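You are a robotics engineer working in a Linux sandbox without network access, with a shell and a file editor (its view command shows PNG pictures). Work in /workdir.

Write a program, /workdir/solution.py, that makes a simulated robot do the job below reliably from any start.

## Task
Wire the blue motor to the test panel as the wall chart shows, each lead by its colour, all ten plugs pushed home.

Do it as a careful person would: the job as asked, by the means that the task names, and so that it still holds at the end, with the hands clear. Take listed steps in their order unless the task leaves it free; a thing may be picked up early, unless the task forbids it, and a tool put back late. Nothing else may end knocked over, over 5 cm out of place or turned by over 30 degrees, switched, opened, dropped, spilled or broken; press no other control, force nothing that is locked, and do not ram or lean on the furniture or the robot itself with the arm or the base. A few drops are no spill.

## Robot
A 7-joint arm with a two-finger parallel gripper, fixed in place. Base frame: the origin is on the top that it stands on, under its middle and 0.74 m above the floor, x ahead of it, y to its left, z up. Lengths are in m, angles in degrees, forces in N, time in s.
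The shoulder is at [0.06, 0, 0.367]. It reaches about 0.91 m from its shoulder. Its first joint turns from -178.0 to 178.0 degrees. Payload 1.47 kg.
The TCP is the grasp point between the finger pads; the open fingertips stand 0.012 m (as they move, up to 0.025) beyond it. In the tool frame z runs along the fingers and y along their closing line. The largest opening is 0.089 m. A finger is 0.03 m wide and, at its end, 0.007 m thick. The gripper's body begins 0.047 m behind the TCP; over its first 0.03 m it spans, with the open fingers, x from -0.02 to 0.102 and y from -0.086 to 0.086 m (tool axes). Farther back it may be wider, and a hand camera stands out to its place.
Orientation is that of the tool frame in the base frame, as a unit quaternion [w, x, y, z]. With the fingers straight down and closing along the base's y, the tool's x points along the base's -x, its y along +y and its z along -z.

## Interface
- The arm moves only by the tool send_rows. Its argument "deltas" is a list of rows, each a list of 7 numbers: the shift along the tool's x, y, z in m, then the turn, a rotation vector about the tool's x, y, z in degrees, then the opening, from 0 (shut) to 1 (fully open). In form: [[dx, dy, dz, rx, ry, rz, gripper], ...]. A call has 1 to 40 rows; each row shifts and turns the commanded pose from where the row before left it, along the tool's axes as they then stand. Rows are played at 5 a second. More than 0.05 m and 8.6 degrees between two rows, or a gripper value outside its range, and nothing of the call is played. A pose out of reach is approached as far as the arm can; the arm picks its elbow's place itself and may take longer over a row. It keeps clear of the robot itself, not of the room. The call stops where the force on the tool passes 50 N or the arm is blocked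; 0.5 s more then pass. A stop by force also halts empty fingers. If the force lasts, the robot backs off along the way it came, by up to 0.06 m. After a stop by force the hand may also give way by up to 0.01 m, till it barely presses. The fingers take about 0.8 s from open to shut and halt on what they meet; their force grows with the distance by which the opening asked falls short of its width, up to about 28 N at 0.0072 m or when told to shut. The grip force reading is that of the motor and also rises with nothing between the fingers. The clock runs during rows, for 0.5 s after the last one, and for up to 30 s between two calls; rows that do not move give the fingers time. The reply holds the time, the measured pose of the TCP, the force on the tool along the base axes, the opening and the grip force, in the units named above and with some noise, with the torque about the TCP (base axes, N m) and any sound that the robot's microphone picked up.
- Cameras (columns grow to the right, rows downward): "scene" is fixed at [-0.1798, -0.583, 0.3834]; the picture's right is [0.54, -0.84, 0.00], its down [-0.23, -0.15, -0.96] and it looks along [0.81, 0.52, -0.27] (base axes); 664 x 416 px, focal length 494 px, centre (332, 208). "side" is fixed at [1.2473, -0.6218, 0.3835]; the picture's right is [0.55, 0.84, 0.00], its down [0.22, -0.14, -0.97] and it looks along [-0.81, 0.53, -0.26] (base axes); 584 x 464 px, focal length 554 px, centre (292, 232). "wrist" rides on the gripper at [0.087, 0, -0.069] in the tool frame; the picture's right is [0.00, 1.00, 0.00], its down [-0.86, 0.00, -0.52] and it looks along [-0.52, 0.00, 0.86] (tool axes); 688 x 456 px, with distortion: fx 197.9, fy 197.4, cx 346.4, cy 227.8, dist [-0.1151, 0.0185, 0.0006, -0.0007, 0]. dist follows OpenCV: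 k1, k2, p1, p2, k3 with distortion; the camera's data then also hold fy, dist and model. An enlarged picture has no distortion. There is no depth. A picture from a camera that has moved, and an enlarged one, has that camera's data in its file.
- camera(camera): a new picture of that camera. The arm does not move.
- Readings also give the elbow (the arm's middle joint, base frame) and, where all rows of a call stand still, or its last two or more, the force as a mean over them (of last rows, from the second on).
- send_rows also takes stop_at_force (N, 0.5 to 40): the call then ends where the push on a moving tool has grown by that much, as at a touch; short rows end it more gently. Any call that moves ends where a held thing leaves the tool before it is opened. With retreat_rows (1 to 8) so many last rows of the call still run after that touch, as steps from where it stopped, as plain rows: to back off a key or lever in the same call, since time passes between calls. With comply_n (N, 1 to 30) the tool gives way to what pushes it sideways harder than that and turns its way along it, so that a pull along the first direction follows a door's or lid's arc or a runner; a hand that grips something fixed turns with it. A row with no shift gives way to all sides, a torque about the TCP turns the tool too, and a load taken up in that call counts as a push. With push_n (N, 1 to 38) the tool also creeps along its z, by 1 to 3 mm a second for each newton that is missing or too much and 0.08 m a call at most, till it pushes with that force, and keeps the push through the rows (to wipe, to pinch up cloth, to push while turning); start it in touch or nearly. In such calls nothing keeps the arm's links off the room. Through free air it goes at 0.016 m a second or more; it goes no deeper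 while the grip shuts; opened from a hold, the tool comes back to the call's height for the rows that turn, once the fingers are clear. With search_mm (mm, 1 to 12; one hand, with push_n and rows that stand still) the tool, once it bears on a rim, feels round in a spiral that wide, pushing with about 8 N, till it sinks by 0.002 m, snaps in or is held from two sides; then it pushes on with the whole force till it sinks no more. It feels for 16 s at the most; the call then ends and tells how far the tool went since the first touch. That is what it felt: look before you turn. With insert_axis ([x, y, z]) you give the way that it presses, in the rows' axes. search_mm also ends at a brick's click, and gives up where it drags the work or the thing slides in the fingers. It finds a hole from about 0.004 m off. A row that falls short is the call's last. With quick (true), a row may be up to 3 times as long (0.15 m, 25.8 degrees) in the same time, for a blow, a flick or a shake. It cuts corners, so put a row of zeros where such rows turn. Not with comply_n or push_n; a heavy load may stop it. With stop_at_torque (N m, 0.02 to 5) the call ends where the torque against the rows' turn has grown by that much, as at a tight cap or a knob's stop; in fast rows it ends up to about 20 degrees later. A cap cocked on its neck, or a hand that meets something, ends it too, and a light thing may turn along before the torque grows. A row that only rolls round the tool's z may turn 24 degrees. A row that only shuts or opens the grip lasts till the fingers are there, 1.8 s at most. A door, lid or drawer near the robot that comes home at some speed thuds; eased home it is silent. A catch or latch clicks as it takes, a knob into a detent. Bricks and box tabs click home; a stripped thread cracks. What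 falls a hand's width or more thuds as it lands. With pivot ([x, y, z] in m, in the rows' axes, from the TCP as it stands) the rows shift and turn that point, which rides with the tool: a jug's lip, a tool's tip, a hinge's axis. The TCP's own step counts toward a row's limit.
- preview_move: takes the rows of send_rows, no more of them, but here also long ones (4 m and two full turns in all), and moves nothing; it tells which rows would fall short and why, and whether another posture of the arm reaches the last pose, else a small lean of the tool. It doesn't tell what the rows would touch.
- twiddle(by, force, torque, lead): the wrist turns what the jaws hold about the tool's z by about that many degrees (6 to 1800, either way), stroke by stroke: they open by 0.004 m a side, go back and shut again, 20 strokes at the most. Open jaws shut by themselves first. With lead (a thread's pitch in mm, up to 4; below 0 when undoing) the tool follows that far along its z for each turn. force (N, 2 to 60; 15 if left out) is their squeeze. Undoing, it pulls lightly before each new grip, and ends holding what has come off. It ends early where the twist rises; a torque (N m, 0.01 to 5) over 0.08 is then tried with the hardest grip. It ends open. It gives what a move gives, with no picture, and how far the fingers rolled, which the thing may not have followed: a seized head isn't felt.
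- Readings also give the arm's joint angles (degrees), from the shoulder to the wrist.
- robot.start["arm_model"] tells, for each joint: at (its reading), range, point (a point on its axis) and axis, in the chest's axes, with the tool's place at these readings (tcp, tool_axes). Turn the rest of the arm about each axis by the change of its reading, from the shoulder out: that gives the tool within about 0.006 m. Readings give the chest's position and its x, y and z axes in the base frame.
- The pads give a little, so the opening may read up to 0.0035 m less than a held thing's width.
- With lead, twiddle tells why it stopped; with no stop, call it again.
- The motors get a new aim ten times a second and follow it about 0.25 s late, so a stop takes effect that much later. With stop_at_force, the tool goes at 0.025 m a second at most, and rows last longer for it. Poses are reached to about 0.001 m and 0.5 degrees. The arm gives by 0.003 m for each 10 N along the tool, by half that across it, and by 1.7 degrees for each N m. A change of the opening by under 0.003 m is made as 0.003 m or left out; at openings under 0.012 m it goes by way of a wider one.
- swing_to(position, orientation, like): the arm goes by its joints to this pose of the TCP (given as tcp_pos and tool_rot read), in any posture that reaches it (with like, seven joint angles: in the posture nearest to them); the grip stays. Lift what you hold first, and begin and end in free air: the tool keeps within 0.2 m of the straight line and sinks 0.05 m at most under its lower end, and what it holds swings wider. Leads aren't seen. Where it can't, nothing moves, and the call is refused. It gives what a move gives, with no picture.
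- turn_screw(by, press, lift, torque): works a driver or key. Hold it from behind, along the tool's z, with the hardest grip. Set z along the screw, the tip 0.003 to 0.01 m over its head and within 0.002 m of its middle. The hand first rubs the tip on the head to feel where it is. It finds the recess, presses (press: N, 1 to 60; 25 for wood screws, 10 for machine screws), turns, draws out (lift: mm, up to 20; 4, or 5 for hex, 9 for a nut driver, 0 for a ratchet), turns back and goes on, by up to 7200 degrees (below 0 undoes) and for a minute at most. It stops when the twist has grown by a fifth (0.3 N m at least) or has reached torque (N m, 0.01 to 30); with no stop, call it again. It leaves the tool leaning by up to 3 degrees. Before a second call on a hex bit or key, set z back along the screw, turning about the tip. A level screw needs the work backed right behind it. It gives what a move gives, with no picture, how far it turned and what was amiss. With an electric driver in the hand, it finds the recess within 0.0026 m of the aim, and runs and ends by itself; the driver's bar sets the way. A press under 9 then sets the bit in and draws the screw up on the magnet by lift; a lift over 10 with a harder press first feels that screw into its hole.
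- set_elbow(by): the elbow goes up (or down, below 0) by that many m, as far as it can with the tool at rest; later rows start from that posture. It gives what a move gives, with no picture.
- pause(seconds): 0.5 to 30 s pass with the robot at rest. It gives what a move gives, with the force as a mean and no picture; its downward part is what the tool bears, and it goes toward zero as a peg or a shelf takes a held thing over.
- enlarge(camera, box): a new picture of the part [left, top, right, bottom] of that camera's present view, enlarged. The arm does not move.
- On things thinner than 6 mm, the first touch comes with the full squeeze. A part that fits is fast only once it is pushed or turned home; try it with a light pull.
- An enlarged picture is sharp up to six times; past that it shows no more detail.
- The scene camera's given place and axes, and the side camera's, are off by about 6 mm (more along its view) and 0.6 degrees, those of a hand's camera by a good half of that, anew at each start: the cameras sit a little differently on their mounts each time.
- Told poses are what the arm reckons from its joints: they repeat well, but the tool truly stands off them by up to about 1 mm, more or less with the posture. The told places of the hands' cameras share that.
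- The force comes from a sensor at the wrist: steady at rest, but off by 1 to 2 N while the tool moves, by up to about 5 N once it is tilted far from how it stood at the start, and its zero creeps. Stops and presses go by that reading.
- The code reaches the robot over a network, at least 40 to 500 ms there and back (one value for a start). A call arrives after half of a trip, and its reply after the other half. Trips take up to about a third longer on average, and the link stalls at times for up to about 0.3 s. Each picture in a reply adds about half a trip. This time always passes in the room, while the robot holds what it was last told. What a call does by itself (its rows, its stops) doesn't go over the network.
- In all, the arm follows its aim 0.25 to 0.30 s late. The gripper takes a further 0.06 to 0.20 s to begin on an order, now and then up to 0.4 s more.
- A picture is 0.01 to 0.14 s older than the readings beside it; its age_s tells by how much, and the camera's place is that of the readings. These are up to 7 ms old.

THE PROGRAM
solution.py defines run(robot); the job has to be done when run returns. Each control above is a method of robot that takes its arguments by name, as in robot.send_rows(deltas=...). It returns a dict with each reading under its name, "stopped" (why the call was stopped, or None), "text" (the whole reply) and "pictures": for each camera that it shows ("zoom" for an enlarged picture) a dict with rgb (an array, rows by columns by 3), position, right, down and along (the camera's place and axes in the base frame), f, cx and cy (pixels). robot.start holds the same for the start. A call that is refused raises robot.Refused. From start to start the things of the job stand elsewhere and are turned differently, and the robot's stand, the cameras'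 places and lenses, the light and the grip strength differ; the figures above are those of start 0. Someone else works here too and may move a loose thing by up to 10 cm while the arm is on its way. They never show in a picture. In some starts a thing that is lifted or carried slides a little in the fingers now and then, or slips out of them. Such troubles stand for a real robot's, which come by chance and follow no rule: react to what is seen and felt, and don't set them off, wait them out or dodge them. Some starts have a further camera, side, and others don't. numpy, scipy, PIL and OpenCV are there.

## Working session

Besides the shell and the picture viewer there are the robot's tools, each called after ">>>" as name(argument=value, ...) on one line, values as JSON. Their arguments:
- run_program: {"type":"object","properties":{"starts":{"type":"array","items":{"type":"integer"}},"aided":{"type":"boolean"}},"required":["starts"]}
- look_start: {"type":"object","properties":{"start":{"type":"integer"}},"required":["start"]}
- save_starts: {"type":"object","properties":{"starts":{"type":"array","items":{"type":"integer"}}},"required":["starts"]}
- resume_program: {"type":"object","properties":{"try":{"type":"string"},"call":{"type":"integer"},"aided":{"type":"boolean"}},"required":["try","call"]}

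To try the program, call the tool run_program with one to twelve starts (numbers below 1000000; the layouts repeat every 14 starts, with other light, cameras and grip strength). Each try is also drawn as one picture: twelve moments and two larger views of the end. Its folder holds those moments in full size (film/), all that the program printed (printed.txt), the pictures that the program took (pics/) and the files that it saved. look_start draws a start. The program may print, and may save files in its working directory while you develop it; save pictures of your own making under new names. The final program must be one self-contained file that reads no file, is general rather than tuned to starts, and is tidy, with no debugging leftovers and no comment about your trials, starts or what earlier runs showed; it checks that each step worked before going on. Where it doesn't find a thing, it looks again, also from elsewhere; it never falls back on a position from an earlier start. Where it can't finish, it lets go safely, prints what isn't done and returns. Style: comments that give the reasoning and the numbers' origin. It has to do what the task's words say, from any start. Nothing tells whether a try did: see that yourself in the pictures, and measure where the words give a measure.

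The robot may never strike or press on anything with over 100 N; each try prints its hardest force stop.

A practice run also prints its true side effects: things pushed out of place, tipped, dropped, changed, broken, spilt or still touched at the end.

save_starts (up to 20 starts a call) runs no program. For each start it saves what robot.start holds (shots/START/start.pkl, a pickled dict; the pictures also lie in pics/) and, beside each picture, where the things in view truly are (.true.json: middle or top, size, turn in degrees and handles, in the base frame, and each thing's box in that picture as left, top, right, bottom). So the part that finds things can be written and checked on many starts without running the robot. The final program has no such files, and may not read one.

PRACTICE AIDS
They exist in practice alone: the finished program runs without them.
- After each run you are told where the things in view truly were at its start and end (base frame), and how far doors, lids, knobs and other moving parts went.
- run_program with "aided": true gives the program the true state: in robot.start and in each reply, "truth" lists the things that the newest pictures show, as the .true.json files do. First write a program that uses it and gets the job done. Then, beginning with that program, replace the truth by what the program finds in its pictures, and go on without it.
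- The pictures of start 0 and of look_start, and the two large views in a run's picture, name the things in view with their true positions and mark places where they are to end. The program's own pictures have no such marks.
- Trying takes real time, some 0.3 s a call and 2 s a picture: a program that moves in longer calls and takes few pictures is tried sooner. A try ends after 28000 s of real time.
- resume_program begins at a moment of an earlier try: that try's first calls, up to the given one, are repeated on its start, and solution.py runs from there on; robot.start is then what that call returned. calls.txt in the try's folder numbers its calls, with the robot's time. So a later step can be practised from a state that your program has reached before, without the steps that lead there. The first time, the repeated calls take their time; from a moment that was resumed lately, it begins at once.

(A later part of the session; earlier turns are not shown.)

```bash
cd /workdir && sed -n 1655,2152p solution.py
```

```text
                    return drag
        return next(filter(None, map(self.step_for, waiting)), None)


# -------------------------------------------------------------------------------------- the job

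# Where a hole is felt for: to the right, upwards, and with the pin pitched up about the plug's middle.
# The pin finds it from 0.002 m off. A tip that is too low or too high mostly belongs to a plug that
# lay aslant on a cable, and 5 degrees move it by 0.003 m; else the plug has slid in the fingers.
HOLE_SEARCH = np.array([(0, 0, 0), (0, 0, 5), (0, 0, -5), (2.5, 0, 0), (-2.5, 0, 0), (0, 0, 10), (0, 3, 0), (0, -3, 0),
                        (2.5, 0, 5), (-2.5, 0, 5), (2.5, 0, -5), (-2.5, 0, -5), (0, 6, 0)]) * [0.001, 0.001, DEG]


# What the opening reads on a plug's body: 0.0127 m across its flats, 0.0141 m across its corners.
BODY_GAPS = (0.0110, 0.0148)
THINNEST_GRIP = 0.0008       # under this the fingers are empty


class Job:
    def __init__(self, robot):
        self.robot = robot
        self.arm = Arm(robot)
        self.bench = None
        self.devices = []
        self.room = None
        self.leads = []
        self.misses = []     # how far to the right of the aim each hole has turned out to be

    @property
    def ends(self):
        return [end for lead in self.leads for end in lead.ends]

    @property
    def plugged(self):
        return [end for end in self.ends if end.inserted]

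    @property
    def holds_plug(self):
        return self.arm.gap > BODY_GAPS[0]

    # ---- finding things

    def view_from(self, place, yaw, lean):
        """Brings the hand camera to place, or as near to it as the arm reaches."""
        towards_robot = np.sign((SHOULDER - place) @ self.bench.along) * self.bench.along
        for shift in np.arange(0, 0.3, 0.03):
            for swerve in (0, 15 * DEG, -15 * DEG):
                for side in (towards_robot, heading(yaw_of(place - SHOULDER))):
                    pose = self.arm.pose_for_camera(place + shift * side, yaw + swerve, lean)
                    if self.arm.kinematics.posture(pose) is not None:
                        return self.arm.travel(pose)
        raise Trouble("a viewpoint is out of reach")

    def locate_bench(self):
        """From the fixed cameras; failing that from the hand's, with the arm elsewhere."""
        pictures = self.robot.start["pictures"]
        names = sorted(pictures)
        for bearing in (0, -30 * DEG, 30 * DEG, None):
            for name in names:
                self.bench = find_bench(Picture(pictures[name]))
                if self.bench is not None:
                    return
            if bearing is not None:
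                place = at_height(SHOULDER + 0.33 * heading(bearing), 0.42)
                self.arm.swing(Pose(place, bearing + np.pi, 0.0).rolled_near())
                pictures = {name: self.robot.camera(camera=name)["pictures"][name] for name in names}
        raise Trouble("the bench with the leads was not found")

    def overlook(self, along=0.0, inward=-0.04, lean=10 * DEG, height=0.40):
        """From 0.4 m over the leads the camera sees all of them, and the sockets."""
        self.view_from(self.bench.point(along, inward, height), self.bench.yaw, lean)

    def search_devices(self):
        """Finds the two rows of sockets roughly. The motor's is the one on the bluer thing."""
        found = []
        for along, inward in ((0, -0.04), (0.10, -0.08), (-0.10, -0.08), (0, 0.03), (0, -0.14)):
            self.overlook(along, inward)
            for middle, half in ((0, 0.30), (-0.2, 0.2), (0.2, 0.2)):
                picture = self.arm.look([self.bench.point(middle + a, b, SOCKET_HEIGHT)
                                         for a in (-half, half) for b in (0.06, 0.32)])
                for device in find_devices(picture):
                    if all(np.linalg.norm(device.centre - known.centre) > 0.1 for _, known in found):
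                        found.append((blueness(picture, device), device))
                if len(found) >= 2:
                    found.sort(key=lambda entry: entry[0])
                    return [replace(found[0][1], name="panel"), replace(found[-1][1], name="motor")]
        raise Trouble("the sockets of the panel and the motor were not both found")

    def study(self, device):
        """Looks at a device's sockets from three sides. Returns these sightings for calibrate, and
        the glyphs and the picture of the straightest one in which the labels can be read."""
        sightings, legible = [], []
        for swerve, lean, height in ((-30, 20, 0.27), (0, 30, 0.21), (30, 20, 0.27), (-10, 25, 0.24), (10, 35, 0.24)):
            place = at_height(device.centre - 0.2 * device.inward, height)
            self.view_from(place, device.yaw + swerve * DEG, lean * DEG)
            picture = self.arm.look(device.label_plate)
            for seen in find_devices(picture):
                pixels = ring_pixels(picture, seen)
                if pixels is not None and np.linalg.norm(seen.centre - device.centre) < 0.12:
                    sightings.append((picture, device, pixels))
                    device.centre, device.yaw = seen.centre, seen.yaw
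                    if (glyphs := socket_labels(picture, seen)) is not None:
                        legible.append((abs(swerve), glyphs, picture))
            if len(sightings) >= 3 and legible:
                break
        if len(sightings) < 2 or not legible:
            raise Trouble(f"the {device.name}'s sockets could not be made out")
        return sightings, *min(legible, key=lambda entry: entry[0])[1:]

    def locate_devices(self):
        """Measures where the panel and the motor stand. Returns the labels of their sockets."""
        self.devices = self.search_devices()
        sightings, labels, portraits = zip(*map(self.study, self.devices))
        self.arm.mount, misfit = calibrate(self.devices, sum(sightings, []))
        if misfit > 0.001:
            raise Trouble("the views of the sockets do not agree")
        for device, picture in zip(self.devices, portraits):
            device.lettering = lettering(Picture(picture.data, self.arm.mount), device)[0]
        self.room = Room(self.arm.kinematics, self.devices)
        # From now on the bench's middle is 0.14 m before the faces, half way along them.
        faces = np.mean([device.centre for device in self.devices], axis=0)
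        self.bench.centre = at_height(faces - 0.14 * self.bench.inward, 0.0)
        return labels

    def relocate(self, device):
        """Finds a device again: it stands loose on the bench, and may have been moved."""
        for back, height, swerve in ((0.22, 0.28, 0), (0.28, 0.32, 25), (0.28, 0.32, -25)):
            self.view_from(at_height(device.centre - back * device.inward, height), device.yaw + swerve * DEG, 20 * DEG)
            around = device.from_local(box_corners(((-0.2, 0.2), (-0.1, 0.1), (0.06, 0.11))))
            found = find_again(self.arm.look(around), device)
            if found is not None:
                device.centre, device.yaw = found.centre, found.yaw
                return
        raise Trouble(f"the {device.name} is not where it was")

    def read_wiring(self, labels):
        """Reads the chart, which hangs about 0.4 m behind the bench's middle. The steeper views look
        over a device that hides its foot."""
        wall = [self.bench.point(a, b, z) for a in (-0.3, 0.3) for b, z in ((0.38, 0.0), (0.45, 0.38))]
        for along, inward, lean, height in ((0, -0.04, 38, 0.40), (0, 0.09, 25, 0.50), (0.1, 0.02, 38, 0.40),
                                            (-0.1, 0.09, 20, 0.52), (0.1, 0.12, 15, 0.52), (0, -0.10, 38, 0.40)):
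            self.overlook(along, inward, lean * DEG, height)
            wiring = read_chart(self.arm.look(wall), self.bench, self.devices, labels)
            if wiring is not None:
                self.leads = [Lead(colour, [End(colour, *socket) for socket in sockets])
                              for colour, sockets in wiring.items()]
                return
        raise Trouble("the chart could not be read")

    def survey(self, along=0.0):
        """Maps all the leads from above, in two enlarged pictures. The devices' letters in them tell
        whether those still stand where they did."""
        self.overlook(along, -0.03, -4 * DEG)
        pictures = [self.arm.look([self.bench.point(a * side, b, 0) for a in (-0.03, 0.46) for b in (-0.22, 0.25)])
                    for side in (-1, 1)]
        for device in self.devices:
            likenesses = [lettering_likeness(picture, device) for picture in pictures]
            if max((likeness for likeness in likenesses if likeness is not None), default=1) < 0.5:
                self.relocate(device)
        return LeadMap(pictures, self.room.outlines, self.bench.point(0, 0, PLUG_RADIUS), self.bench.yaw - np.pi / 2,
                       ((-0.52, 0.52), (-0.26, 0.28)), 0.001)

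    def fine_map(self, origin, yaw, ranges):
        """Maps a small area from where the camera is."""
        corners = origin + box_corners(ranges) @ np.array([heading(yaw), heading(yaw + np.pi / 2)])
        return LeadMap([self.arm.look(corners)], self.room.outlines, origin, yaw, ranges, 0.0005)

    def close_look(self, grip, point):
        """Maps the bench round point from over a grip."""
        if not self.arm.move(grip.shifted(LOOK_RISE * UP)):
            raise Trouble("the hand was stopped over the bench")
        return self.fine_map(point, grip.yaw, ((-0.065, 0.05), (-0.045, 0.045)))

    def inspect(self, device, height):
        """Looks straight down along a device's face. Returns how far the plugs that were put into its
        sockets stand proud, by their End; inf for one that is not there."""
        self.view_from(at_height(device.centre - 0.012 * device.inward, height), device.yaw, 0.0)
        view = self.fine_map(device.centre, device.yaw, ((-0.085, 0.01), (-0.095, 0.095)))
        return {end: view.proudness(end.colour, end.socket, device.yaw) for end in self.plugged if end.device is device}

    # ---- gripping

    def rise(self):
        """Goes up slowly: a cable that hangs on a finger would drag its device along. Where one
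        pulls, the hand sinks and gives way to it."""
        arm = self.arm
        for _ in range(8):
            slack = arm.force
            if arm.pose.position[2] > TRAVEL_HEIGHT - 0.005 or arm.move(arm.pose.at_height(TRAVEL_HEIGHT), guard=5):
                return
            arm.move(arm.pose.shifted(0.02 * unit(at_height(arm.force - slack, 0.0)) - 0.02 * UP), guard=5)
        raise Trouble("the hand is caught in a cable")

    def let_go(self, gap=RELEASE_GAP):
        """Opens, draws the fingers straight off what they held, and goes up."""
        arm = self.arm
        arm.grip(gap)
        if arm.pose.bank:
            arm.move(arm.pose.shifted(-0.06 * arm.axes[:, 2]), guard=8)
        self.rise()

    def touch_down(self, grip, gap, leeway=0.0026):
        """Comes down until the fingertips touch the bench, or something up to leeway over it, and
        backs off a little. Returns the TCP's height at the touch."""
        arm = self.arm
        if abs(arm.asked_gap - gap) > 0.001:
            arm.grip(gap)
        level = touch_height(grip.lean, gap)
        if not arm.move(grip.shifted(0.025 * UP)):
            raise Trouble("the hand was stopped over the bench")
        # The arm reckons its height to 0.001 m, so the slow move ends short of the bench but not of
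        # a cable. One that is only grazed rolls aside, which is why the move is made twice.
        if any(arm.move(grip.at_height(level + 0.002), step=0.0025, guard=4) for _ in range(2)):
            arm.move(grip.at_height(level - 0.002))
        touched = arm.position[2]
        if touched > level + leeway:
            raise Trouble("the fingers came down on something")
        arm.move(grip.at_height(touched + TIP_CLEARANCE + 0.0003))
        return touched

    def shut_on(self, thinnest, thickest):
        self.arm.grip(0.0)
        if not thinnest < self.arm.gap < thickest:
            raise Trouble(f"the fingers shut at {self.arm.gap:.4f} m")

    def rake(self, drag):
        """Draws a cable away from a face with the backs of the shut fingers."""
        arm = self.arm
        arm.grip(0.0)
        arm.travel(drag.start.at_height(TRAVEL_HEIGHT))
        self.touch_down(drag.start, 0.0)
        arm.move(drag.goal.at_height(arm.pose.position[2]), guard=5)
        arm.move(arm.pose.shifted(0.004 * heading(arm.pose.yaw) + 0.002 * UP))
        self.rise()

    def drag(self, drag):
        """Pinches a lead, moves it and lays it down again."""
        arm, colour = self.arm, drag.lead.colour
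        arm.grip(drag.gap)
        arm.travel(drag.start.at_height(TRAVEL_HEIGHT))
        point = at_height(drag.start.position, PLUG_RADIUS)
        view = self.close_look(drag.start, point)
        # The camera looks along the lead, so its place to the side is true whatever its height.
        offsets = (view.points[view.masks[colour]] - point) @ view.directions.T
        aside = offsets[(np.abs(offsets[:, 0]) < FINGER_HALF_WIDTH) & (np.abs(offsets[:, 1]) < 0.016), 1]
        if len(aside) * view.step ** 2 < 0.015 * 2 * CABLE_RADIUS:
            raise Trouble(f"the {colour} lead is not where it was")
        shift = np.median(aside) * view.directions[1]
        pinch = drag.start.shifted(shift)
        tightest = min(drag.gap, 1.55 * drag.thickness)
        gap = width_for_fingers(view, colour, point + shift, pinch.yaw, drag.thickness) or tightest
        if self.room.clearance(pinch, gap) < 0.002:
            raise Trouble(f"there is no room to pinch the {colour} lead")
        # A plug can be pinched by fingers that stand on a cable.
        self.touch_down(pinch, gap, 0.006 if drag.thickness > 0.01 else 0.0026)
        # The pads give, so one cable reads 0.003 m and two read over 0.006 m.
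        self.shut_on(THINNEST_GRIP, 1.5 * drag.thickness - 0.0043)
        lifted = arm.pose.shifted(drag.lift * UP)
        if not arm.move(lifted, drag.goal.at_height(lifted.position[2]), guard=5):
            # The cable has caught on something: 0.045 m of the way back give it slack again.
            gone = np.linalg.norm((arm.pose.position - lifted.position)[:2])
            arm.move(lifted.towards(arm.pose, 1 - 0.045 / max(gone, 0.045)).at_height(arm.pose.position[2]), guard=8)
        arm.move(arm.pose.at_height(lifted.position[2] - drag.lift + 0.001), guard=4)
        self.let_go(drag.thickness + 0.009)

    def pick(self, pick):
        """Looks at the plug from close by, and takes it. Returns the plan as it then stands, and how
        much lower than planned the plug is in the fingers."""
        arm, end = self.arm, pick.end
        arm.grip(pick.gap)
        arm.travel(pick.grip.at_height(TRAVEL_HEIGHT))
        for _ in range(3):
            view = self.close_look(pick.grip, pick.plug.centre)
            plugs = [plug for plug in view.plugs[end.colour] if abs(wrap(plug.yaw - pick.plug.yaw)) < 1.0]
            if not plugs:
                raise Trouble(f"the {end.colour} plug is not where it was")
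            before, long_way = pick, abs(pick.grip.roll - end.roll) > np.pi
            pick = plan_pick(self.room, view, end, plugs[0], self.plugged, long_way)
            if pick is None or abs(pick.grip.yaw - before.grip.yaw) > 1.0:
                raise Trouble(f"the {end.colour} plug can't be taken as it lies")
            # Only a plug that was seen from right above is measured well.
            if np.linalg.norm(pick.plug.centre - before.plug.centre) < 0.012:
                break
        touched = self.touch_down(pick.grip, pick.gap)
        if touched > touch_height(pick.grip.lean, pick.gap) + 0.0015:
            # A finger on a cable's flank would leave the pads only the plug's top; closer in it gets past.
            touched = self.touch_down(pick.grip, max(pick.gap - 0.005, 2 * PLUG_RADIUS + 0.003))
        lower = arm.position[2] - touched - TIP_CLEARANCE
        self.shut_on(*BODY_GAPS)
        return pick, lower

    def aim_at(self, end, ready):
        """Corrects ready, which has the pin 0.012 m before the socket, by a close look at that."""
        device = end.device
        around = [end.socket + a * device.inward + b * device.along for a in (-0.075, 0.02) for b in (-0.02, 0.02)]
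        ring = find_ring(self.arm.look(around), end.socket, device)
        if ring is None:
            return ready
        # Seen from above, a ring that looks too high may as well be too far: half is taken.
        return ready.shifted(((ring - end.socket) @ device.along) * device.along + 0.5 * (ring - end.socket)[2] * UP)

    def insert(self, end, aim):
        """Feels for the hole round aim, and pushes the plug in. Returns whether it is in."""
        arm, device = self.arm, end.device
        # What is left of the camera's error is the same at each socket. Each try begins with the
        # pin 0.004 m before the face, and so with the middle of the plug's body 0.039 m before it.
        aim = aim.shifted(np.sum(self.misses) / (len(self.misses) + 0.3) * device.along + 0.008 * device.inward)
        for aside, up, pitch in HOLE_SEARCH:
            start = aim.turned(pitch * device.along, end.socket - 0.039 * device.inward)
            start = start.shifted(aside * device.along + up * UP)
            arm.settle(start, 0.0005, guard=6)
            if not self.holds_plug:
                break
            slack = arm.load
            arm.move(arm.pose.shifted(0.014 * device.inward), step=0.002, guard=9)
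            depth = float((arm.position - start.position) @ device.inward) - 0.004
            # The catch begins 0.012 m in. A pin that sticks well short of it is askew.
            if depth > 0.004 and self.push(end, slack, PIN_LENGTH + 0.003 - depth, at_least=0.0088 - depth):
                return True
            arm.move(arm.pose.shifted((start.position - arm.pose.position) @ device.inward * device.inward))
            if not self.holds_plug:
                # A plug that has slipped from the fingers may have stayed in the hole.
                return depth > 0.004
        return False

    def plug_in(self, pick):
        """Takes a plug to its socket and pushes it in; if that fails, it goes back the way it came."""
        arm, end = self.arm, pick.end
        pick, lower = self.pick(pick)
        passed, snaps = [], arm.snaps
        for pose in pick.route:
            if not arm.move(pose.shifted(lower * UP), guard=7) or not self.holds_plug:
                break
            passed.append(arm.pose)
        else:
            aim = self.aim_at(end, arm.pose)
            end.inserted = self.insert(end, aim)
            end.home = arm.snaps > snaps
            if end.home:
                self.misses.append((arm.position - aim.position) @ end.device.along)
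        if not end.inserted:
            if arm.gap > THINNEST_GRIP:
                arm.move(*reversed(passed), pick.grip.shifted(0.002 * UP), guard=10)
            raise Trouble(f"{end} did not get into its socket")
        self.let_go()

    def push(self, end, slack, at_most, at_least=-np.inf):
        """Pushes a plug in, harder by 2 to 6 N a step, until it snaps, the hand has gone at_most or
        the force is more than the 35 N that plugs take. Returns False if 16 N do not take the hand
        at_least so far, or if it meets nothing at all. slack is the load on the free hand."""
        arm, inward = self.arm, end.device.inward
        start, snaps, steps_since_snap = arm.position, arm.snaps, 0
        for _ in range(40):
            # The arm gives unevenly, and would bear on the pin sideways with up to half of the push,
            # which jams it. So each step yields to the side force and to the torque about the socket,
            # by about as much as the arm itself gives: 0.00025 m per N and 1.2 degrees per N m.
            force, torque = arm.load - slack
            swing = 1.2 * DEG * (torque + np.cross(arm.position - end.socket, force))
            step = 0.0025 * inward + 0.00025 * (force - (force @ inward) * inward)
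            free = arm.move(arm.pose.turned(swing, end.socket).shifted(step), step=0.002)
            pushing, gone = (slack[0] - arm.force) @ inward, (arm.position - start) @ inward
            steps_since_snap += arm.snaps > snaps
            if pushing > 16 and gone < at_least and not steps_since_snap:
                return False
            # A plug snaps 0.001 m short of the face, so two more steps follow that.
            if not free or pushing > (30 if steps_since_snap else 38) or gone > at_most or steps_since_snap > 2:
                break
        # It lets go with a few N still on, which does not draw the plug back.
        arm.relax(0.002 * inward)
        return steps_since_snap > 0 or pushing > 4

    def press_home(self, end, proud):
        """Takes a plug that stands proud by its boot. The fingers then push on the body's shoulder,
        which carries more than friction on its sides does."""
        arm, snaps = self.arm, self.arm.snaps
        pads = np.array([0.0, 0.0, tip_reach(0.01) - 0.008])
        depth = PLUG_REAR - PLUG_FRONT - FINGER_HALF_WIDTH - 0.001
        others = [other for other in self.plugged if other is not end]
        bank = self.room.bank(end, pads, (depth - proud, depth), 0.0, others)
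        if bank is None:
            raise Trouble(f"there is no room to press {end} home")
        grip = end.facing(pads, depth - proud, 0.0, bank)
        above = grip.shifted(-0.06 * grip.axes[:, 2])
        arm.grip(RELEASE_GAP)
        arm.travel(above.at_height(TRAVEL_HEIGHT))
        if not (arm.move(above) and arm.settle(grip, 0.0007, guard=5)):
            raise Trouble(f"something is in the way over {end}")
        arm.grip(0.0)
        # The boot reads 0.008 to 0.009 m. With no boot there, the plug lies on the bench below.
        end.inserted = arm.gap > 0.006
        if end.inserted:
            self.push(end, arm.load, proud + 0.006)
        end.home = arm.snaps > snaps
        self.let_go()

    def make_room(self, device):
        """Where something like the corner of the robot's plate stands before a socket, turns the
        device away from it by nudging the other end of its face. A nudge turns it by 7 degrees and
        moves it 0.01 m, so it gets two at most."""
        arm, ends = self.arm, sorted((end for end in self.ends if end.device is device), key=lambda end: end.index)
        while device.nudges < 2:
            blocked = [end.index for end in ends if not end.inserted and not self.room.is_open(end, ends)]
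            if not blocked:
                return
            far, side = (ends[-1], 1) if np.mean(blocked) < 2 else (ends[0], -1)
            start = far.facing(np.array([-FINGER_HALF_WIDTH, 0, tip_reach(0)]), -0.007, REACHING_LEAN, 0.0)
            start = start.shifted(side * 0.02 * device.along - 0.024 * UP)
            if not self.room.allows_descent(start, 0.0):
                return
            device.nudges += 1
            arm.grip(0.0)
            arm.travel(start.at_height(TRAVEL_HEIGHT))
            if arm.move(start.shifted(0.06 * UP)) and arm.move(start, guard=5):
                # A push that rises takes weight off that corner, and needs 28 N where a level one needs 50.
                arm.move(start.shifted(0.042 * (device.inward + 0.85 * UP)), step=0.003, guard=38)
                arm.move(start.at_height(arm.position[2]), step=0.005)
            self.rise()
            self.relocate(device)

    # ---- the whole

    def secure(self, device):
        """Checks a device's plugs by sight, and presses home those that stand proud."""
        for presses_left in (2, 1, 0):
            gaps = self.inspect(device, 0.30)
            if np.inf in gaps.values():
                self.relocate(device)
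                gaps = self.inspect(device, 0.33)
            # Plugs that are home measure alike to 0.001 m, and up to 0.0035 m off the face; one that
            # has been drawn back out of its catch measures 0.004 m more.
            most = min(0.005, np.median([gaps[end] for end in gaps if end.home] or [1]) + 0.0028)
            for end, gap in gaps.items():
                end.inserted, end.home = gap < np.inf, end.home and gap < most
            proud = [end for end in gaps if end.inserted and not end.home]
            if not proud or not presses_left:
                return
            for end in proud:
                self.press_home(end, gaps[end])

    def carry_out(self, step):
        if isinstance(step, Drag):
            # Until it has worked, a hold counts double against its place.
            step.lead.tried += [step.start.position] * 2
            step.lead.drags += 1
            (self.drag if step.gap else self.rake)(step)
            step.lead.tried.pop()
            return
        lead = next(lead for lead in self.leads if step.end in lead.ends)
        lead.tried.append(step.plug.centre)
        self.plug_in(step)
        lead.drags = 0
        if not step.end.home:
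            self.secure(step.end.device)

    def wire(self):
        """Works until all plugs are seen to be home, nothing more can be got at, or it has taken
        five times the steps that a tidy bench needs."""
        sides, in_order = [0.0, 0.12, -0.12], False
        for _ in range(75):
            try:
                if len(self.plugged) == len(self.ends):
                    for device in self.devices:
                        self.secure(device)
                    if len(self.plugged) == len(self.ends):
                        return
                for device in self.devices:
                    self.make_room(device)
                planner = Planner(self.room, self.survey(sides[0]), self.leads)
                if not in_order:
                    self.leads.sort(key=planner.remoteness)
                    in_order = True
                step = planner.next_step()
                if step is not None:
                    sides = [0.0, 0.12, -0.12]
                    self.carry_out(step)
                elif not (sides := sides[1:]):
                    return
            except (Trouble, self.robot.Refused):
                self.let_go(max(self.arm.asked_gap, RELEASE_GAP))


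def run(robot):
    job = Job(robot)
    try:
        job.locate_bench()
        job.read_wiring(job.locate_devices())
        job.wire()
    except (Trouble, robot.Refused) as trouble:
        print(f"Stopped: {trouble}.")
        with contextlib.suppress(Trouble, robot.Refused):
            job.let_go(max(job.arm.asked_gap, RELEASE_GAP))
    missing = [str(end) for end in job.ends if not end.home]
    if not job.ends:
        print("Not done: no lead is plugged in.")
    elif missing:
        print(f"Not done: {', '.join(missing)}.")
    else:
        print("All ten plugs are home.")
```

>>> run_program(starts=[2002,2003,2004,2005,2006,2007,2008,2009,2010,2011,2012,2013], aided=false)

```text
start 2002: the program ran to its end; ended at 735 s after 403 calls; force stops 0; side effects: none; picture: runs/022_start2002/film.png
truly, at the start (base frame, m): red test lead middle [0.574, -0.255, 0.003]; red plug middle [0.343, -0.266, 0.006], turned -88.0 degrees; red plug middle [0.805, -0.252, 0.006], turned -99.0 degrees; black test lead middle [0.504, -0.243, 0.005]; black plug middle [0.273, -0.239, 0.006], turned 90.0 degrees; black plug middle [0.733, -0.269, 0.006], turned -91.0 degrees; yellow test lead middle [0.584, -0.173, 0.003]; yellow plug middle [0.352, -0.157, 0.006], turned -105.0 degrees; yellow plug middle [0.814, -0.177, 0.006], turned -150.0 degrees; blue test lead middle [0.473, -0.173, 0.004]; blue plug middle [0.244, -0.191, 0.006], turned 92.0 degrees; blue plug middle [0.699, -0.13, 0.006], turned -79.0 degrees; green test lead middle [0.618, -0.063, 0.003]; green plug middle [0.386, -0.038, 0.006], turned -153.0 degrees; green plug middle [0.85, -0.087, 0.006], turned -116.0 degrees
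truly, at the end (base frame, m): red test lead middle [0.446, -0.132, 0.038]; red plug middle [0.347, -0.022, 0.062], turned 12.0 degrees; red plug middle [0.587, -0.02, 0.062], turned 104.0 degrees; black test lead middle [0.493, -0.142, 0.031]; black plug middle [0.415, -0.024, 0.062], turned -2.0 degrees; black plug middle [0.617, -0.036, 0.062], turned -28.0 degrees; yellow test lead middle [0.415, -0.116, 0.041]; yellow plug middle [0.279, -0.02, 0.062], turned -1.0 degrees; yellow plug middle [0.557, -0.004, 0.062], turned -40.0 degrees; blue test lead middle [0.496, -0.141, 0.031]; blue plug middle [0.381, -0.023, 0.062], turned 6.0 degrees; blue plug middle [0.647, -0.051, 0.062], turned 176.0 degrees; green test lead middle [0.416, -0.115, 0.037]; green plug middle [0.313, -0.021, 0.062], turned 179.0 degrees; green plug middle [0.527, 0.011, 0.062], turned -27.0 degrees; rewound blue motor middle [0.632, 0.068, 0.07], turned -27.0 degrees
All ten plugs are home.

start 2003: the program ran to its end; ended at 686 s after 403 calls; force stops 0; side effects: none; picture: runs/022_start2003/film.png
truly, at the start (base frame, m): red test lead middle [0.42, 0.154, 0.003]; red plug middle [0.647, 0.19, 0.006], turned -101.0 degrees; red plug middle [0.193, 0.115, 0.006], turned 98.0 degrees; black test lead middle [0.562, 0.147, 0.004]; black plug middle [0.793, 0.153, 0.006], turned 76.0 degrees; black plug middle [0.33, 0.157, 0.007], turned -166.0 degrees; yellow test lead middle [0.515, 0.111, 0.003]; yellow plug middle [0.746, 0.119, 0.006], turned 61.0 degrees; yellow plug middle [0.3, 0.045, 0.006], turned 104.0 degrees; blue test lead middle [0.652, 0.064, 0.003]; blue plug middle [0.885, 0.053, 0.006], turned -4.0 degrees; blue plug middle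 [0.42, 0.075, 0.006], turned 57.0 degrees; green test lead middle [0.425, 0.009, 0.003]; green plug middle [0.655, 0.047, 0.006], turned 42.0 degrees; green plug middle [0.195, -0.03, 0.006], turned 79.0 degrees; rewound blue motor middle [0.44, -0.118, 0.07], turned 178.0 degrees
truly, at the end (base frame, m): red test lead middle [0.552, 0.082, 0.036]; red plug middle [0.705, -0.02, 0.062], turned 102.0 degrees; red plug middle [0.443, -0.02, 0.062], turned 166.0 degrees; black test lead middle [0.521, 0.08, 0.034]; black plug middle [0.641, -0.042, 0.062], turned -18.0 degrees; black plug middle [0.409, -0.018, 0.062], turned 25.0 degrees; yellow test lead middle [0.604, 0.087, 0.034]; yellow plug middle [0.77, 0.002, 0.062], turned -161.0 degrees; yellow plug middle [0.477, -0.021, 0.062], turned 121.0 degrees; blue test lead middle [0.525, 0.072, 0.03]; blue plug middle [0.673, -0.031, 0.062], turned -161.0 degrees; blue plug middle [0.375, -0.017, 0.062], turned 178.0 degrees; green test lead middle [0.583, 0.078, 0.031]; green plug middle [0.738, -0.009, 0.062], turned 5.0 degrees; green plug middle [0.511, -0.022, 0.062], turned 32.0 degrees; rewound blue motor middle [0.441, -0.119, 0.07], turned 178.0 degrees
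All ten plugs are home.

start 2004: the program ran to its end; ended at 932 s after 533 calls; force stops 0; side effects: none; picture: runs/022_start2004/film.png
truly, at the start (base frame, m): red test lead middle [0.334, -0.502, 0.003]; red plug middle [0.16, -0.347, 0.006], turned -180.0 degrees; red plug middle [0.508, -0.656, 0.006], turned -161.0 degrees; black test lead middle [0.259, -0.389, 0.003]; black plug middle [0.093, -0.226, 0.006], turned -161.0 degrees; black plug middle [0.424, -0.553, 0.006], turned -173.0 degrees; yellow test lead middle [0.372, -0.368, 0.004]; yellow plug middle [0.163, -0.266, 0.006], turned 62.0 degrees; yellow plug middle [0.554, -0.507, 0.006], turned -140.0 degrees; blue test lead middle [0.3, -0.288, 0.003]; blue plug middle [0.109, -0.155, 0.006], turned 143.0 degrees; blue plug middle [0.491, -0.421, 0.006], turned -156.0 degrees; green test lead middle [0.39, -0.399, 0.003]; green plug middle [0.218, -0.245, 0.006], turned -131.0 degrees; green plug middle [0.564, -0.552, 0.006], turned -133.0 degrees
truly, at the end (base frame, m): red test lead middle [0.315, -0.383, 0.036]; red plug middle [0.267, -0.225, 0.062], turned 108.0 degrees; red plug middle [0.493, -0.379, 0.062], turned -14.0 degrees; black test lead middle [0.352, -0.417, 0.03]; black plug middle [0.321, -0.266, 0.062], turned -10.0 degrees; black plug middle [0.519, -0.401, 0.062], turned -72.0 degrees; yellow test lead middle [0.283, -0.343, 0.038]; yellow plug middle [0.213, -0.184, 0.062], turned -38.0 degrees; yellow plug middle [0.468, -0.356, 0.062], turned -41.0 degrees; blue test lead middle [0.358, -0.395, 0.032]; blue plug middle [0.294, -0.246, 0.062], turned 142.0 degrees; blue plug middle [0.544, -0.424, 0.062], turned -42.0 degrees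; green test lead middle [0.277, -0.357, 0.032]; green plug middle [0.24, -0.204, 0.062], turned 107.0 degrees; green plug middle [0.443, -0.334, 0.062], turned 139.0 degrees; rewound blue motor middle [0.559, -0.304, 0.07], turned -42.0 degrees
All ten plugs are home.

start 2005: the program ran to its end; ended at 960 s after 552 calls; force stops 0; side effects: none; picture: runs/022_start2005/film.png
truly, at the start (base frame, m): red test lead middle [0.644, -0.147, 0.003]; red plug middle [0.411, -0.136, 0.006], turned -141.0 degrees; red plug middle [0.876, -0.157, 0.006], turned -122.0 degrees; black test lead middle [0.503, -0.103, 0.003]; black plug middle [0.273, -0.095, 0.006], turned -86.0 degrees; black plug middle [0.735, -0.125, 0.006], turned 76.0 degrees; yellow test lead middle [0.592, -0.051, 0.004]; yellow plug middle [0.362, -0.072, 0.006], turned -90.0 degrees; yellow plug middle [0.824, -0.041, 0.006], turned -164.0 degrees; blue test lead middle [0.51, -0.068, 0.004]; blue plug middle [0.291, -0.14, 0.006], turned 93.0 degrees; blue plug middle [0.74, -0.033, 0.006], turned -78.0 degrees; green test lead middle [0.642, 0.012, 0.003]; green plug middle [0.411, -0.014, 0.006], turned -141.0 degrees; green plug middle [0.874, 0.039, 0.006], turned -104.0 degrees; grey test panel middle [0.402, 0.119, 0.07], turned 8.0 degrees
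truly, at the end (base frame, m): red test lead middle [0.555, -0.075, 0.038]; red plug middle [0.414, 0.033, 0.062], turned 23.0 degrees; red plug middle [0.68, 0.028, 0.062], turned 141.0 degrees; black test lead middle [0.579, -0.057, 0.028]; black plug middle [0.481, 0.042, 0.062], turned 13.0 degrees; black plug middle [0.714, 0.032, 0.062], turned -151.0 degrees; yellow test lead middle [0.516, -0.059, 0.032]; yellow plug middle [0.347, 0.023, 0.062], turned 9.0 degrees; yellow plug middle [0.647, 0.024, 0.062], turned -126.0 degrees; blue test lead middle [0.588, -0.046, 0.033]; blue plug middle [0.448, 0.037, 0.062], turned 7.0 degrees; blue plug middle [0.748, 0.036, 0.062], turned -174.0 degrees; green test lead middle [0.527, -0.072, 0.029]; green plug middle [0.381, 0.028, 0.062], turned 166.0 degrees; green plug middle [0.613, 0.02, 0.062], turned 6.0 degrees; rewound blue motor middle [0.668, 0.126, 0.07], turned 7.0 degrees
All ten plugs are home.

start 2006: the program ran to its end; ended at 852 s after 460 calls; force stops 0; side effects: none; picture: runs/022_start2006/film.png
truly, at the start (base frame, m): red test lead middle [0.501, 0.375, 0.003]; red plug middle [0.342, 0.205, 0.006], turned -92.0 degrees; red plug middle [0.66, 0.545, 0.006], turned -73.0 degrees; black test lead middle [0.283, 0.309, 0.004]; black plug middle [0.163, 0.116, 0.007], turned -45.0 degrees; black plug middle [0.384, 0.517, 0.006], turned 144.0 degrees; yellow test lead middle [0.46, 0.417, 0.003]; yellow plug middle [0.288, 0.26, 0.006], turned -77.0 degrees; yellow plug middle [0.632, 0.574, 0.006], turned -112.0 degrees; blue test lead middle [0.344, 0.366, 0.004]; blue plug middle [0.168, 0.215, 0.006], turned -77.0 degrees; blue plug middle [0.519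, 0.519, 0.006], turned -53.0 degrees; green test lead middle [0.388, 0.464, 0.003]; green plug middle [0.218, 0.308, 0.006], turned -40.0 degrees; green plug middle [0.562, 0.618, 0.006], turned -48.0 degrees; grey test panel middle [0.147, 0.445, 0.07], turned 37.0 degrees
truly, at the end (base frame, m): red test lead middle [0.35, 0.389, 0.038]; red plug middle [0.199, 0.376, 0.062], turned 113.0 degrees; red plug middle [0.373, 0.571, 0.062], turned 63.0 degrees; black test lead middle [0.372, 0.408, 0.03]; black plug middle [0.253, 0.417, 0.062], turned -143.0 degrees; black plug middle [0.402, 0.588, 0.062], turned 18.0 degrees; yellow test lead middle [0.308, 0.367, 0.045]; yellow plug middle [0.145, 0.335, 0.062], turned 98.0 degrees; yellow plug middle [0.344, 0.554, 0.062], turned -123.0 degrees; blue test lead middle [0.386, 0.422, 0.033]; blue plug middle [0.226, 0.396, 0.062], turned 131.0 degrees; blue plug middle [0.431, 0.605, 0.062], turned 30.0 degrees; green test lead middle [0.326, 0.388, 0.031]; green plug middle [0.172, 0.356, 0.062], turned 47.0 degrees; green plug middle [0.314, 0.536, 0.062], turned 30.0 degrees; rewound blue motor middle [0.322, 0.656, 0.07], turned 30.0 degrees
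All ten plugs are home.

start 2007: the program ran to its end; ended at 983 s after 580 calls; force stops 0; side effects: none; picture: runs/022_start2007/film.png
truly, at the start (base frame, m): red test lead middle [0.5, 0.349, 0.003]; red plug middle [0.329, 0.191, 0.006], turned 165.0 degrees; red plug middle [0.672, 0.506, 0.006], turned -90.0 degrees; black test lead middle [0.394, 0.281, 0.003]; black plug middle [0.236, 0.11, 0.006], turned -70.0 degrees; black plug middle [0.553, 0.452, 0.006], turned -80.0 degrees; yellow test lead middle [0.475, 0.43, 0.003]; yellow plug middle [0.316, 0.259, 0.006], turned -71.0 degrees; yellow plug middle [0.634, 0.601, 0.006], turned -104.0 degrees; blue test lead middle [0.316, 0.331, 0.003]; blue plug middle [0.161, 0.158, 0.006], turned -134.0 degrees; blue plug middle [0.471, 0.505, 0.006], turned -72.0 degrees; green test lead middle [0.343, 0.421, 0.003]; green plug middle [0.181, 0.253, 0.006], turned -101.0 degrees; green plug middle [0.505, 0.589, 0.006], turned -64.0 degrees; grey test panel middle [0.124, 0.364, 0.07], turned 38.0 degrees
truly, at the end (base frame, m): red test lead middle [0.35, 0.331, 0.039]; red plug middle [0.184, 0.312, 0.062], turned 96.0 degrees; red plug middle [0.366, 0.502, 0.062], turned 131.0 degrees; black test lead middle [0.388, 0.365, 0.034]; black plug middle [0.232, 0.36, 0.062], turned 82.0 degrees; black plug middle [0.391, 0.526, 0.062], turned -113.0 degrees; yellow test lead middle [0.315, 0.314, 0.038]; yellow plug middle [0.136, 0.264, 0.062], turned 46.0 degrees; yellow plug middle [0.342, 0.478, 0.062], turned -3.0 degrees; blue test lead middle [0.377, 0.373, 0.04]; blue plug middle [0.208, 0.336, 0.062], turned 45.0 degrees; blue plug middle [0.415, 0.55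, 0.062], turned -56.0 degrees; green test lead middle [0.317, 0.296, 0.034]; green plug middle [0.16, 0.288, 0.062], turned 45.0 degrees; green plug middle [0.318, 0.455, 0.062], turned 42.0 degrees; rewound blue motor middle [0.296, 0.572, 0.07], turned 44.0 degrees
All ten plugs are home.

start 2008: the program ran to its end; ended at 821 s after 498 calls; force stops 0; side effects: none; picture: runs/022_start2008/film.png
truly, at the start (base frame, m): red test lead middle [0.593, -0.264, 0.003]; red plug middle [0.36, -0.257, 0.006], turned -140.0 degrees; red plug middle [0.826, -0.27, 0.006], turned -121.0 degrees; black test lead middle [0.46, -0.217, 0.003]; black plug middle [0.227, -0.221, 0.006], turned -115.0 degrees; black plug middle [0.693, -0.212, 0.006], turned -127.0 degrees; yellow test lead middle [0.549, -0.168, 0.003]; yellow plug middle [0.317, -0.187, 0.006], turned -113.0 degrees; yellow plug middle [0.782, -0.15, 0.006], turned -147.0 degrees; blue test lead middle [0.459, -0.054, 0.003]; blue plug middle [0.226, -0.058, 0.006], turned 179.0 degrees; blue plug middle [0.692, -0.049, 0.006], turned -119.0 degrees; green test lead middle [0.644, -0.142, 0.003]; green plug middle [0.412, -0.154, 0.006], turned -144.0 degrees; green plug middle [0.877, -0.129, 0.006], turned -107.0 degrees; grey test panel middle [0.389, 0.03, 0.07], turned 3.0 degrees
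truly, at the end (base frame, m): red test lead middle [0.522, -0.132, 0.036]; red plug middle [0.394, -0.057, 0.062], turned 163.0 degrees; red plug middle [0.633, 0.008, 0.062], turned 79.0 degrees; black test lead middle [0.564, -0.132, 0.03]; black plug middle [0.461, -0.053, 0.062], turned 19.0 degrees; black plug middle [0.668, 0.007, 0.062], turned -1.0 degrees; yellow test lead middle [0.473, -0.126, 0.036]; yellow plug middle [0.326, -0.061, 0.062], turned 60.0 degrees; yellow plug middle [0.6, 0.008, 0.062], turned -107.0 degrees; blue test lead middle [0.574, -0.121, 0.029]; blue plug middle [0.428, -0.055, 0.062], turned 23.0 degrees; blue plug middle [0.702, 0.007, 0.062], turned -145.0 degrees; green test lead middle [0.477, -0.136, 0.032]; green plug middle [0.36, -0.059, 0.062], turned 160.0 degrees; green plug middle [0.566, 0.009, 0.062], turned -10.0 degrees; rewound blue motor middle [0.634, 0.107, 0.07], turned -1.0 degrees
All ten plugs are home.

start 2009: the program ran to its end; ended at 827 s after 508 calls; force stops 0; side effects: none; picture: runs/022_start2009/film.png
truly, at the start (base frame, m): red test lead middle [0.286, -0.498, 0.003]; red plug middle [0.113, -0.343, 0.006], turned 180.0 degrees; red plug middle [0.46, -0.654, 0.006], turned -161.0 degrees; black test lead middle [0.22, -0.395, 0.003]; black plug middle [0.05, -0.236, 0.006], turned -160.0 degrees; black plug middle [0.39, -0.554, 0.006], turned -171.0 degrees; yellow test lead middle [0.363, -0.459, 0.003]; yellow plug middle [0.196, -0.297, 0.006], turned -162.0 degrees; yellow plug middle [0.531, -0.621, 0.006], turned 165.0 degrees; blue test lead middle [0.311, -0.325, 0.003]; blue plug middle [0.154, -0.152, 0.006], turned 130.0 degrees; blue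 plug middle [0.468, -0.497, 0.006], turned -168.0 degrees; green test lead middle [0.391, -0.377, 0.003]; green plug middle [0.246, -0.194, 0.006], turned 161.0 degrees; green plug middle [0.536, -0.559, 0.006], turned -162.0 degrees; grey test panel middle [0.384, -0.152, 0.07], turned -51.0 degrees
truly, at the end (base frame, m): red test lead middle [0.315, -0.371, 0.034]; red plug middle [0.317, -0.207, 0.062], turned -146.0 degrees; red plug middle [0.477, -0.401, 0.062], turned 131.0 degrees; black test lead middle [0.328, -0.399, 0.03]; black plug middle [0.36, -0.26, 0.062], turned 11.0 degrees; black plug middle [0.491, -0.432, 0.062], turned -65.0 degrees; yellow test lead middle [0.289, -0.326, 0.039]; yellow plug middle [0.274, -0.155, 0.062], turned -49.0 degrees; yellow plug middle [0.463, -0.37, 0.062], turned 115.0 degrees; blue test lead middle [0.336, -0.382, 0.031]; blue plug middle [0.339, -0.233, 0.062], turned 130.0 degrees; blue plug middle [0.505, -0.462, 0.062], turned 131.0 degrees; green test lead middle [0.299, -0.34, 0.031]; green plug middle [0.295, -0.181, 0.062], turned -41.0 degrees; green plug middle [0.448, -0.339, 0.062], turned -65.0 degrees; rewound blue motor middle [0.566, -0.358, 0.07], turned -65.0 degrees
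All ten plugs are home.

start 2010: the program ran to its end; ended at 877 s after 508 calls; force stops 0; side effects: none; picture: runs/022_start2010/film.png
truly, at the start (base frame, m): red test lead middle [0.549, -0.232, 0.004]; red plug middle [0.324, -0.29, 0.006], turned 109.0 degrees; red plug middle [0.78, -0.221, 0.006], turned -94.0 degrees; black test lead middle [0.464, -0.227, 0.003]; black plug middle [0.232, -0.244, 0.006], turned 170.0 degrees; black plug middle [0.692, -0.186, 0.007], turned 19.0 degrees; yellow test lead middle [0.596, -0.165, 0.003]; yellow plug middle [0.364, -0.188, 0.006], turned -122.0 degrees; yellow plug middle [0.828, -0.142, 0.006], turned -152.0 degrees; blue test lead middle [0.421, -0.16, 0.003]; blue plug middle [0.188, -0.166, 0.006], turned -166.0 degrees; blue plug middle [0.653, -0.141, 0.006], turned -113.0 degrees; green test lead middle [0.564, -0.095, 0.003]; green plug middle [0.331, -0.103, 0.006], turned -145.0 degrees; green plug middle [0.797, -0.087, 0.006], turned -108.0 degrees
truly, at the end (base frame, m): red test lead middle [0.499, -0.167, 0.041]; red plug middle [0.358, -0.045, 0.062], turned 5.0 degrees; red plug middle [0.622, -0.082, 0.062], turned 3.0 degrees; black test lead middle [0.531, -0.168, 0.038]; black plug middle [0.426, -0.039, 0.062], turned 15.0 degrees; black plug middle [0.656, -0.08, 0.062], turned -136.0 degrees; yellow test lead middle [0.459, -0.156, 0.046]; yellow plug middle [0.29, -0.051, 0.062], turned 6.0 degrees; yellow plug middle [0.588, -0.083, 0.062], turned -11.0 degrees; blue test lead middle [0.525, -0.137, 0.033]; blue plug middle [0.392, -0.042, 0.062], turned 2.0 degrees; blue plug middle [0.69, -0.078, 0.062], turned -173.0 degrees; green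 test lead middle [0.467, -0.153, 0.033]; green plug middle [0.324, -0.048, 0.062], turned -3.0 degrees; green plug middle [0.554, -0.085, 0.062], turned 10.0 degrees; rewound blue motor middle [0.616, 0.017, 0.07], turned 3.0 degrees
All ten plugs are home.

start 2011: the program ran to its end; ended at 1005 s after 479 calls; force stops 0; side effects: none; picture: runs/022_start2011/film.png
truly, at the start (base frame, m): red test lead middle [0.301, -0.521, 0.003]; red plug middle [0.138, -0.355, 0.006], turned 176.0 degrees; red plug middle [0.465, -0.687, 0.006], turned -165.0 degrees; black test lead middle [0.239, -0.387, 0.003]; black plug middle [0.072, -0.224, 0.006], turned 172.0 degrees; black plug middle [0.39, -0.563, 0.006], turned 152.0 degrees; yellow test lead middle [0.351, -0.472, 0.003]; yellow plug middle [0.192, -0.302, 0.006], turned -170.0 degrees; yellow plug middle [0.509, -0.643, 0.006], turned 153.0 degrees; blue test lead middle [0.353, -0.353, 0.003]; blue plug middle [0.22, -0.162, 0.006], turned 73.0 degrees; blue plug middle [0.487, -0.544, 0.006], turned -170.0 degrees; green test lead middle [0.479, -0.388, 0.003]; green plug middle [0.308, -0.231, 0.006], turned 145.0 degrees; green plug middle [0.663, -0.531, 0.006], turned -165.0 degrees; grey test panel middle [0.37, -0.148, 0.07], turned -45.0 degrees
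truly, at the end (base frame, m): red test lead middle [0.308, -0.373, 0.035]; red plug middle [0.308, -0.209, 0.062], turned 0.0 degrees; red plug middle [0.478, -0.403, 0.062], turned 71.0 degrees; black test lead middle [0.338, -0.413, 0.03]; black plug middle [0.356, -0.257, 0.062], turned 35.0 degrees; black plug middle [0.495, -0.433, 0.062], turned -135.0 degrees; yellow test lead middle [0.292, -0.336, 0.03]; yellow plug middle [0.26, -0.161, 0.062], turned -44.0 degrees; yellow plug middle [0.46, -0.374, 0.062], turned -80.0 degrees; blue test lead middle [0.344, -0.405, 0.031]; blue plug middle [0.332, -0.233, 0.062], turned 71.0 degrees; blue plug middle [0.513, -0.462, 0.062], turned -168.0 degrees; green test lead middle [0.277, -0.332, 0.028]; green plug middle [0.284, -0.185, 0.062], turned 125.0 degrees; green plug middle [0.443, -0.345, 0.062], turned -59.0 degrees; rewound blue motor middle [0.562, -0.352, 0.07], turned -59.0 degrees
All ten plugs are home.

start 2012: the program ran to its end; ended at 804 s after 430 calls; force stops 0; side effects: none; picture: runs/022_start2012/film.png
truly, at the start (base frame, m): red test lead middle [0.453, 0.177, 0.003]; red plug middle [0.686, 0.178, 0.006], turned 42.0 degrees; red plug middle [0.22, 0.177, 0.006], turned 60.0 degrees; black test lead middle [0.632, 0.091, 0.003]; black plug middle [0.856, 0.031, 0.006], turned 72.0 degrees; black plug middle [0.409, 0.153, 0.006], turned -105.0 degrees; yellow test lead middle [0.452, 0.131, 0.003]; yellow plug middle [0.685, 0.124, 0.006], turned 19.0 degrees; yellow plug middle [0.219, 0.14, 0.006], turned 27.0 degrees; blue test lead middle [0.63, 0.098, 0.004]; blue plug middle [0.86, 0.133, 0.006], turned 86.0 degrees; blue plug middle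 [0.4, 0.083, 0.006], turned -90.0 degrees; green test lead middle [0.431, -0.027, 0.003]; green plug middle [0.661, 0.009, 0.006], turned 42.0 degrees; green plug middle [0.201, -0.065, 0.006], turned 79.0 degrees; rewound blue motor middle [0.428, -0.129, 0.07], turned 168.0 degrees
truly, at the end (base frame, m): red test lead middle [0.574, 0.054, 0.034]; red plug middle [0.714, -0.065, 0.062], turned 105.0 degrees; red plug middle [0.448, -0.032, 0.062], turned -11.0 degrees; black test lead middle [0.543, 0.056, 0.029]; black plug middle [0.647, -0.077, 0.062], turned -153.0 degrees; black plug middle [0.415, -0.025, 0.062], turned 11.0 degrees; yellow test lead middle [0.626, 0.05, 0.034]; yellow plug middle [0.781, -0.053, 0.062], turned -170.0 degrees; yellow plug middle [0.481, -0.04, 0.062], turned 113.0 degrees; blue test lead middle [0.54, 0.052, 0.032]; blue plug middle [0.681, -0.071, 0.062], turned -91.0 degrees; blue plug middle [0.382, -0.018, 0.062], turned 7.0 degrees; green test lead middle [0.61, 0.048, 0.029]; green plug middle [0.748, -0.059, 0.062], turned -161.0 degrees; green plug middle [0.515, -0.047, 0.062], turned 168.0 degrees; rewound blue motor middle [0.428, -0.129, 0.07], turned 167.0 degrees
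All ten plugs are home.

start 2013: the program ran to its end; ended at 698 s after 416 calls; force stops 0; side effects: none; picture: runs/022_start2013/film.png
truly, at the start (base frame, m): red test lead middle [0.624, -0.24, 0.003]; red plug middle [0.392, -0.247, 0.006], turned -137.0 degrees; red plug middle [0.857, -0.233, 0.006], turned -118.0 degrees; black test lead middle [0.437, -0.196, 0.003]; black plug middle [0.204, -0.189, 0.006], turned -118.0 degrees; black plug middle [0.67, -0.204, 0.006], turned -130.0 degrees; yellow test lead middle [0.658, -0.098, 0.003]; yellow plug middle [0.441, -0.039, 0.006], turned -101.0 degrees; yellow plug middle [0.871, -0.157, 0.006], turned -92.0 degrees; blue test lead middle [0.479, -0.152, 0.003]; blue plug middle [0.246, -0.153, 0.006], turned 170.0 degrees; blue plug middle [0.712, -0.152, 0.006], turned -112.0 degrees; green test lead middle [0.562, -0.1, 0.004]; green plug middle [0.332, -0.066, 0.006], turned -172.0 degrees; green plug middle [0.793, -0.122, 0.006], turned -82.0 degrees
truly, at the end (base frame, m): red test lead middle [0.529, -0.121, 0.031]; red plug middle [0.409, 0.015, 0.062], turned 56.0 degrees; red plug middle [0.669, -0.058, 0.062], turned 80.0 degrees; black test lead middle [0.575, -0.126, 0.029]; black plug middle [0.477, 0.015, 0.062], turned 21.0 degrees; black plug middle [0.703, -0.058, 0.062], turned -148.0 degrees; yellow test lead middle [0.495, -0.1, 0.03]; yellow plug middle [0.341, 0.014, 0.062], turned 11.0 degrees; yellow plug middle [0.635, -0.058, 0.062], turned -166.0 degrees; blue test lead middle [0.569, -0.106, 0.038]; blue plug middle [0.443, 0.015, 0.062], turned 10.0 degrees; blue plug middle [0.737, -0.057, 0.062], turned -180.0 degrees; green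 test lead middle [0.509, -0.117, 0.034]; green plug middle [0.375, 0.014, 0.062], turned 1.0 degrees; green plug middle [0.601, -0.058, 0.062], turned -6.0 degrees; rewound blue motor middle [0.668, 0.041, 0.07], turned 0.0 degrees
All ten plugs are home.
```

```bash
cd /workdir && cp solution.py dev/solution_v8.py && cp -r src dev/src_v8 && ls runs/022_start2002 runs/022_start2002/film && cat runs/022_start2002/printed.txt && tail -5 runs/022_start2002/calls.txt
```

```text
runs/022_start2002:
calls.txt
film
film.png
pics
printed.txt
solution.py

runs/022_start2002/film:
00_0s.png
01_25s.png
02_60s.png
03_95s.png
04_129s.png
05_172s.png
06_230s.png
07_289s.png
08_364s.png
09_457s.png
10_609s.png
11_735s.png
All ten plugs are home.
399 729.7 s send_rows
400 731.6 s swing_to
401 731.9 s enlarge
402 734.2 s swing_to
403 734.5 s enlarge
```

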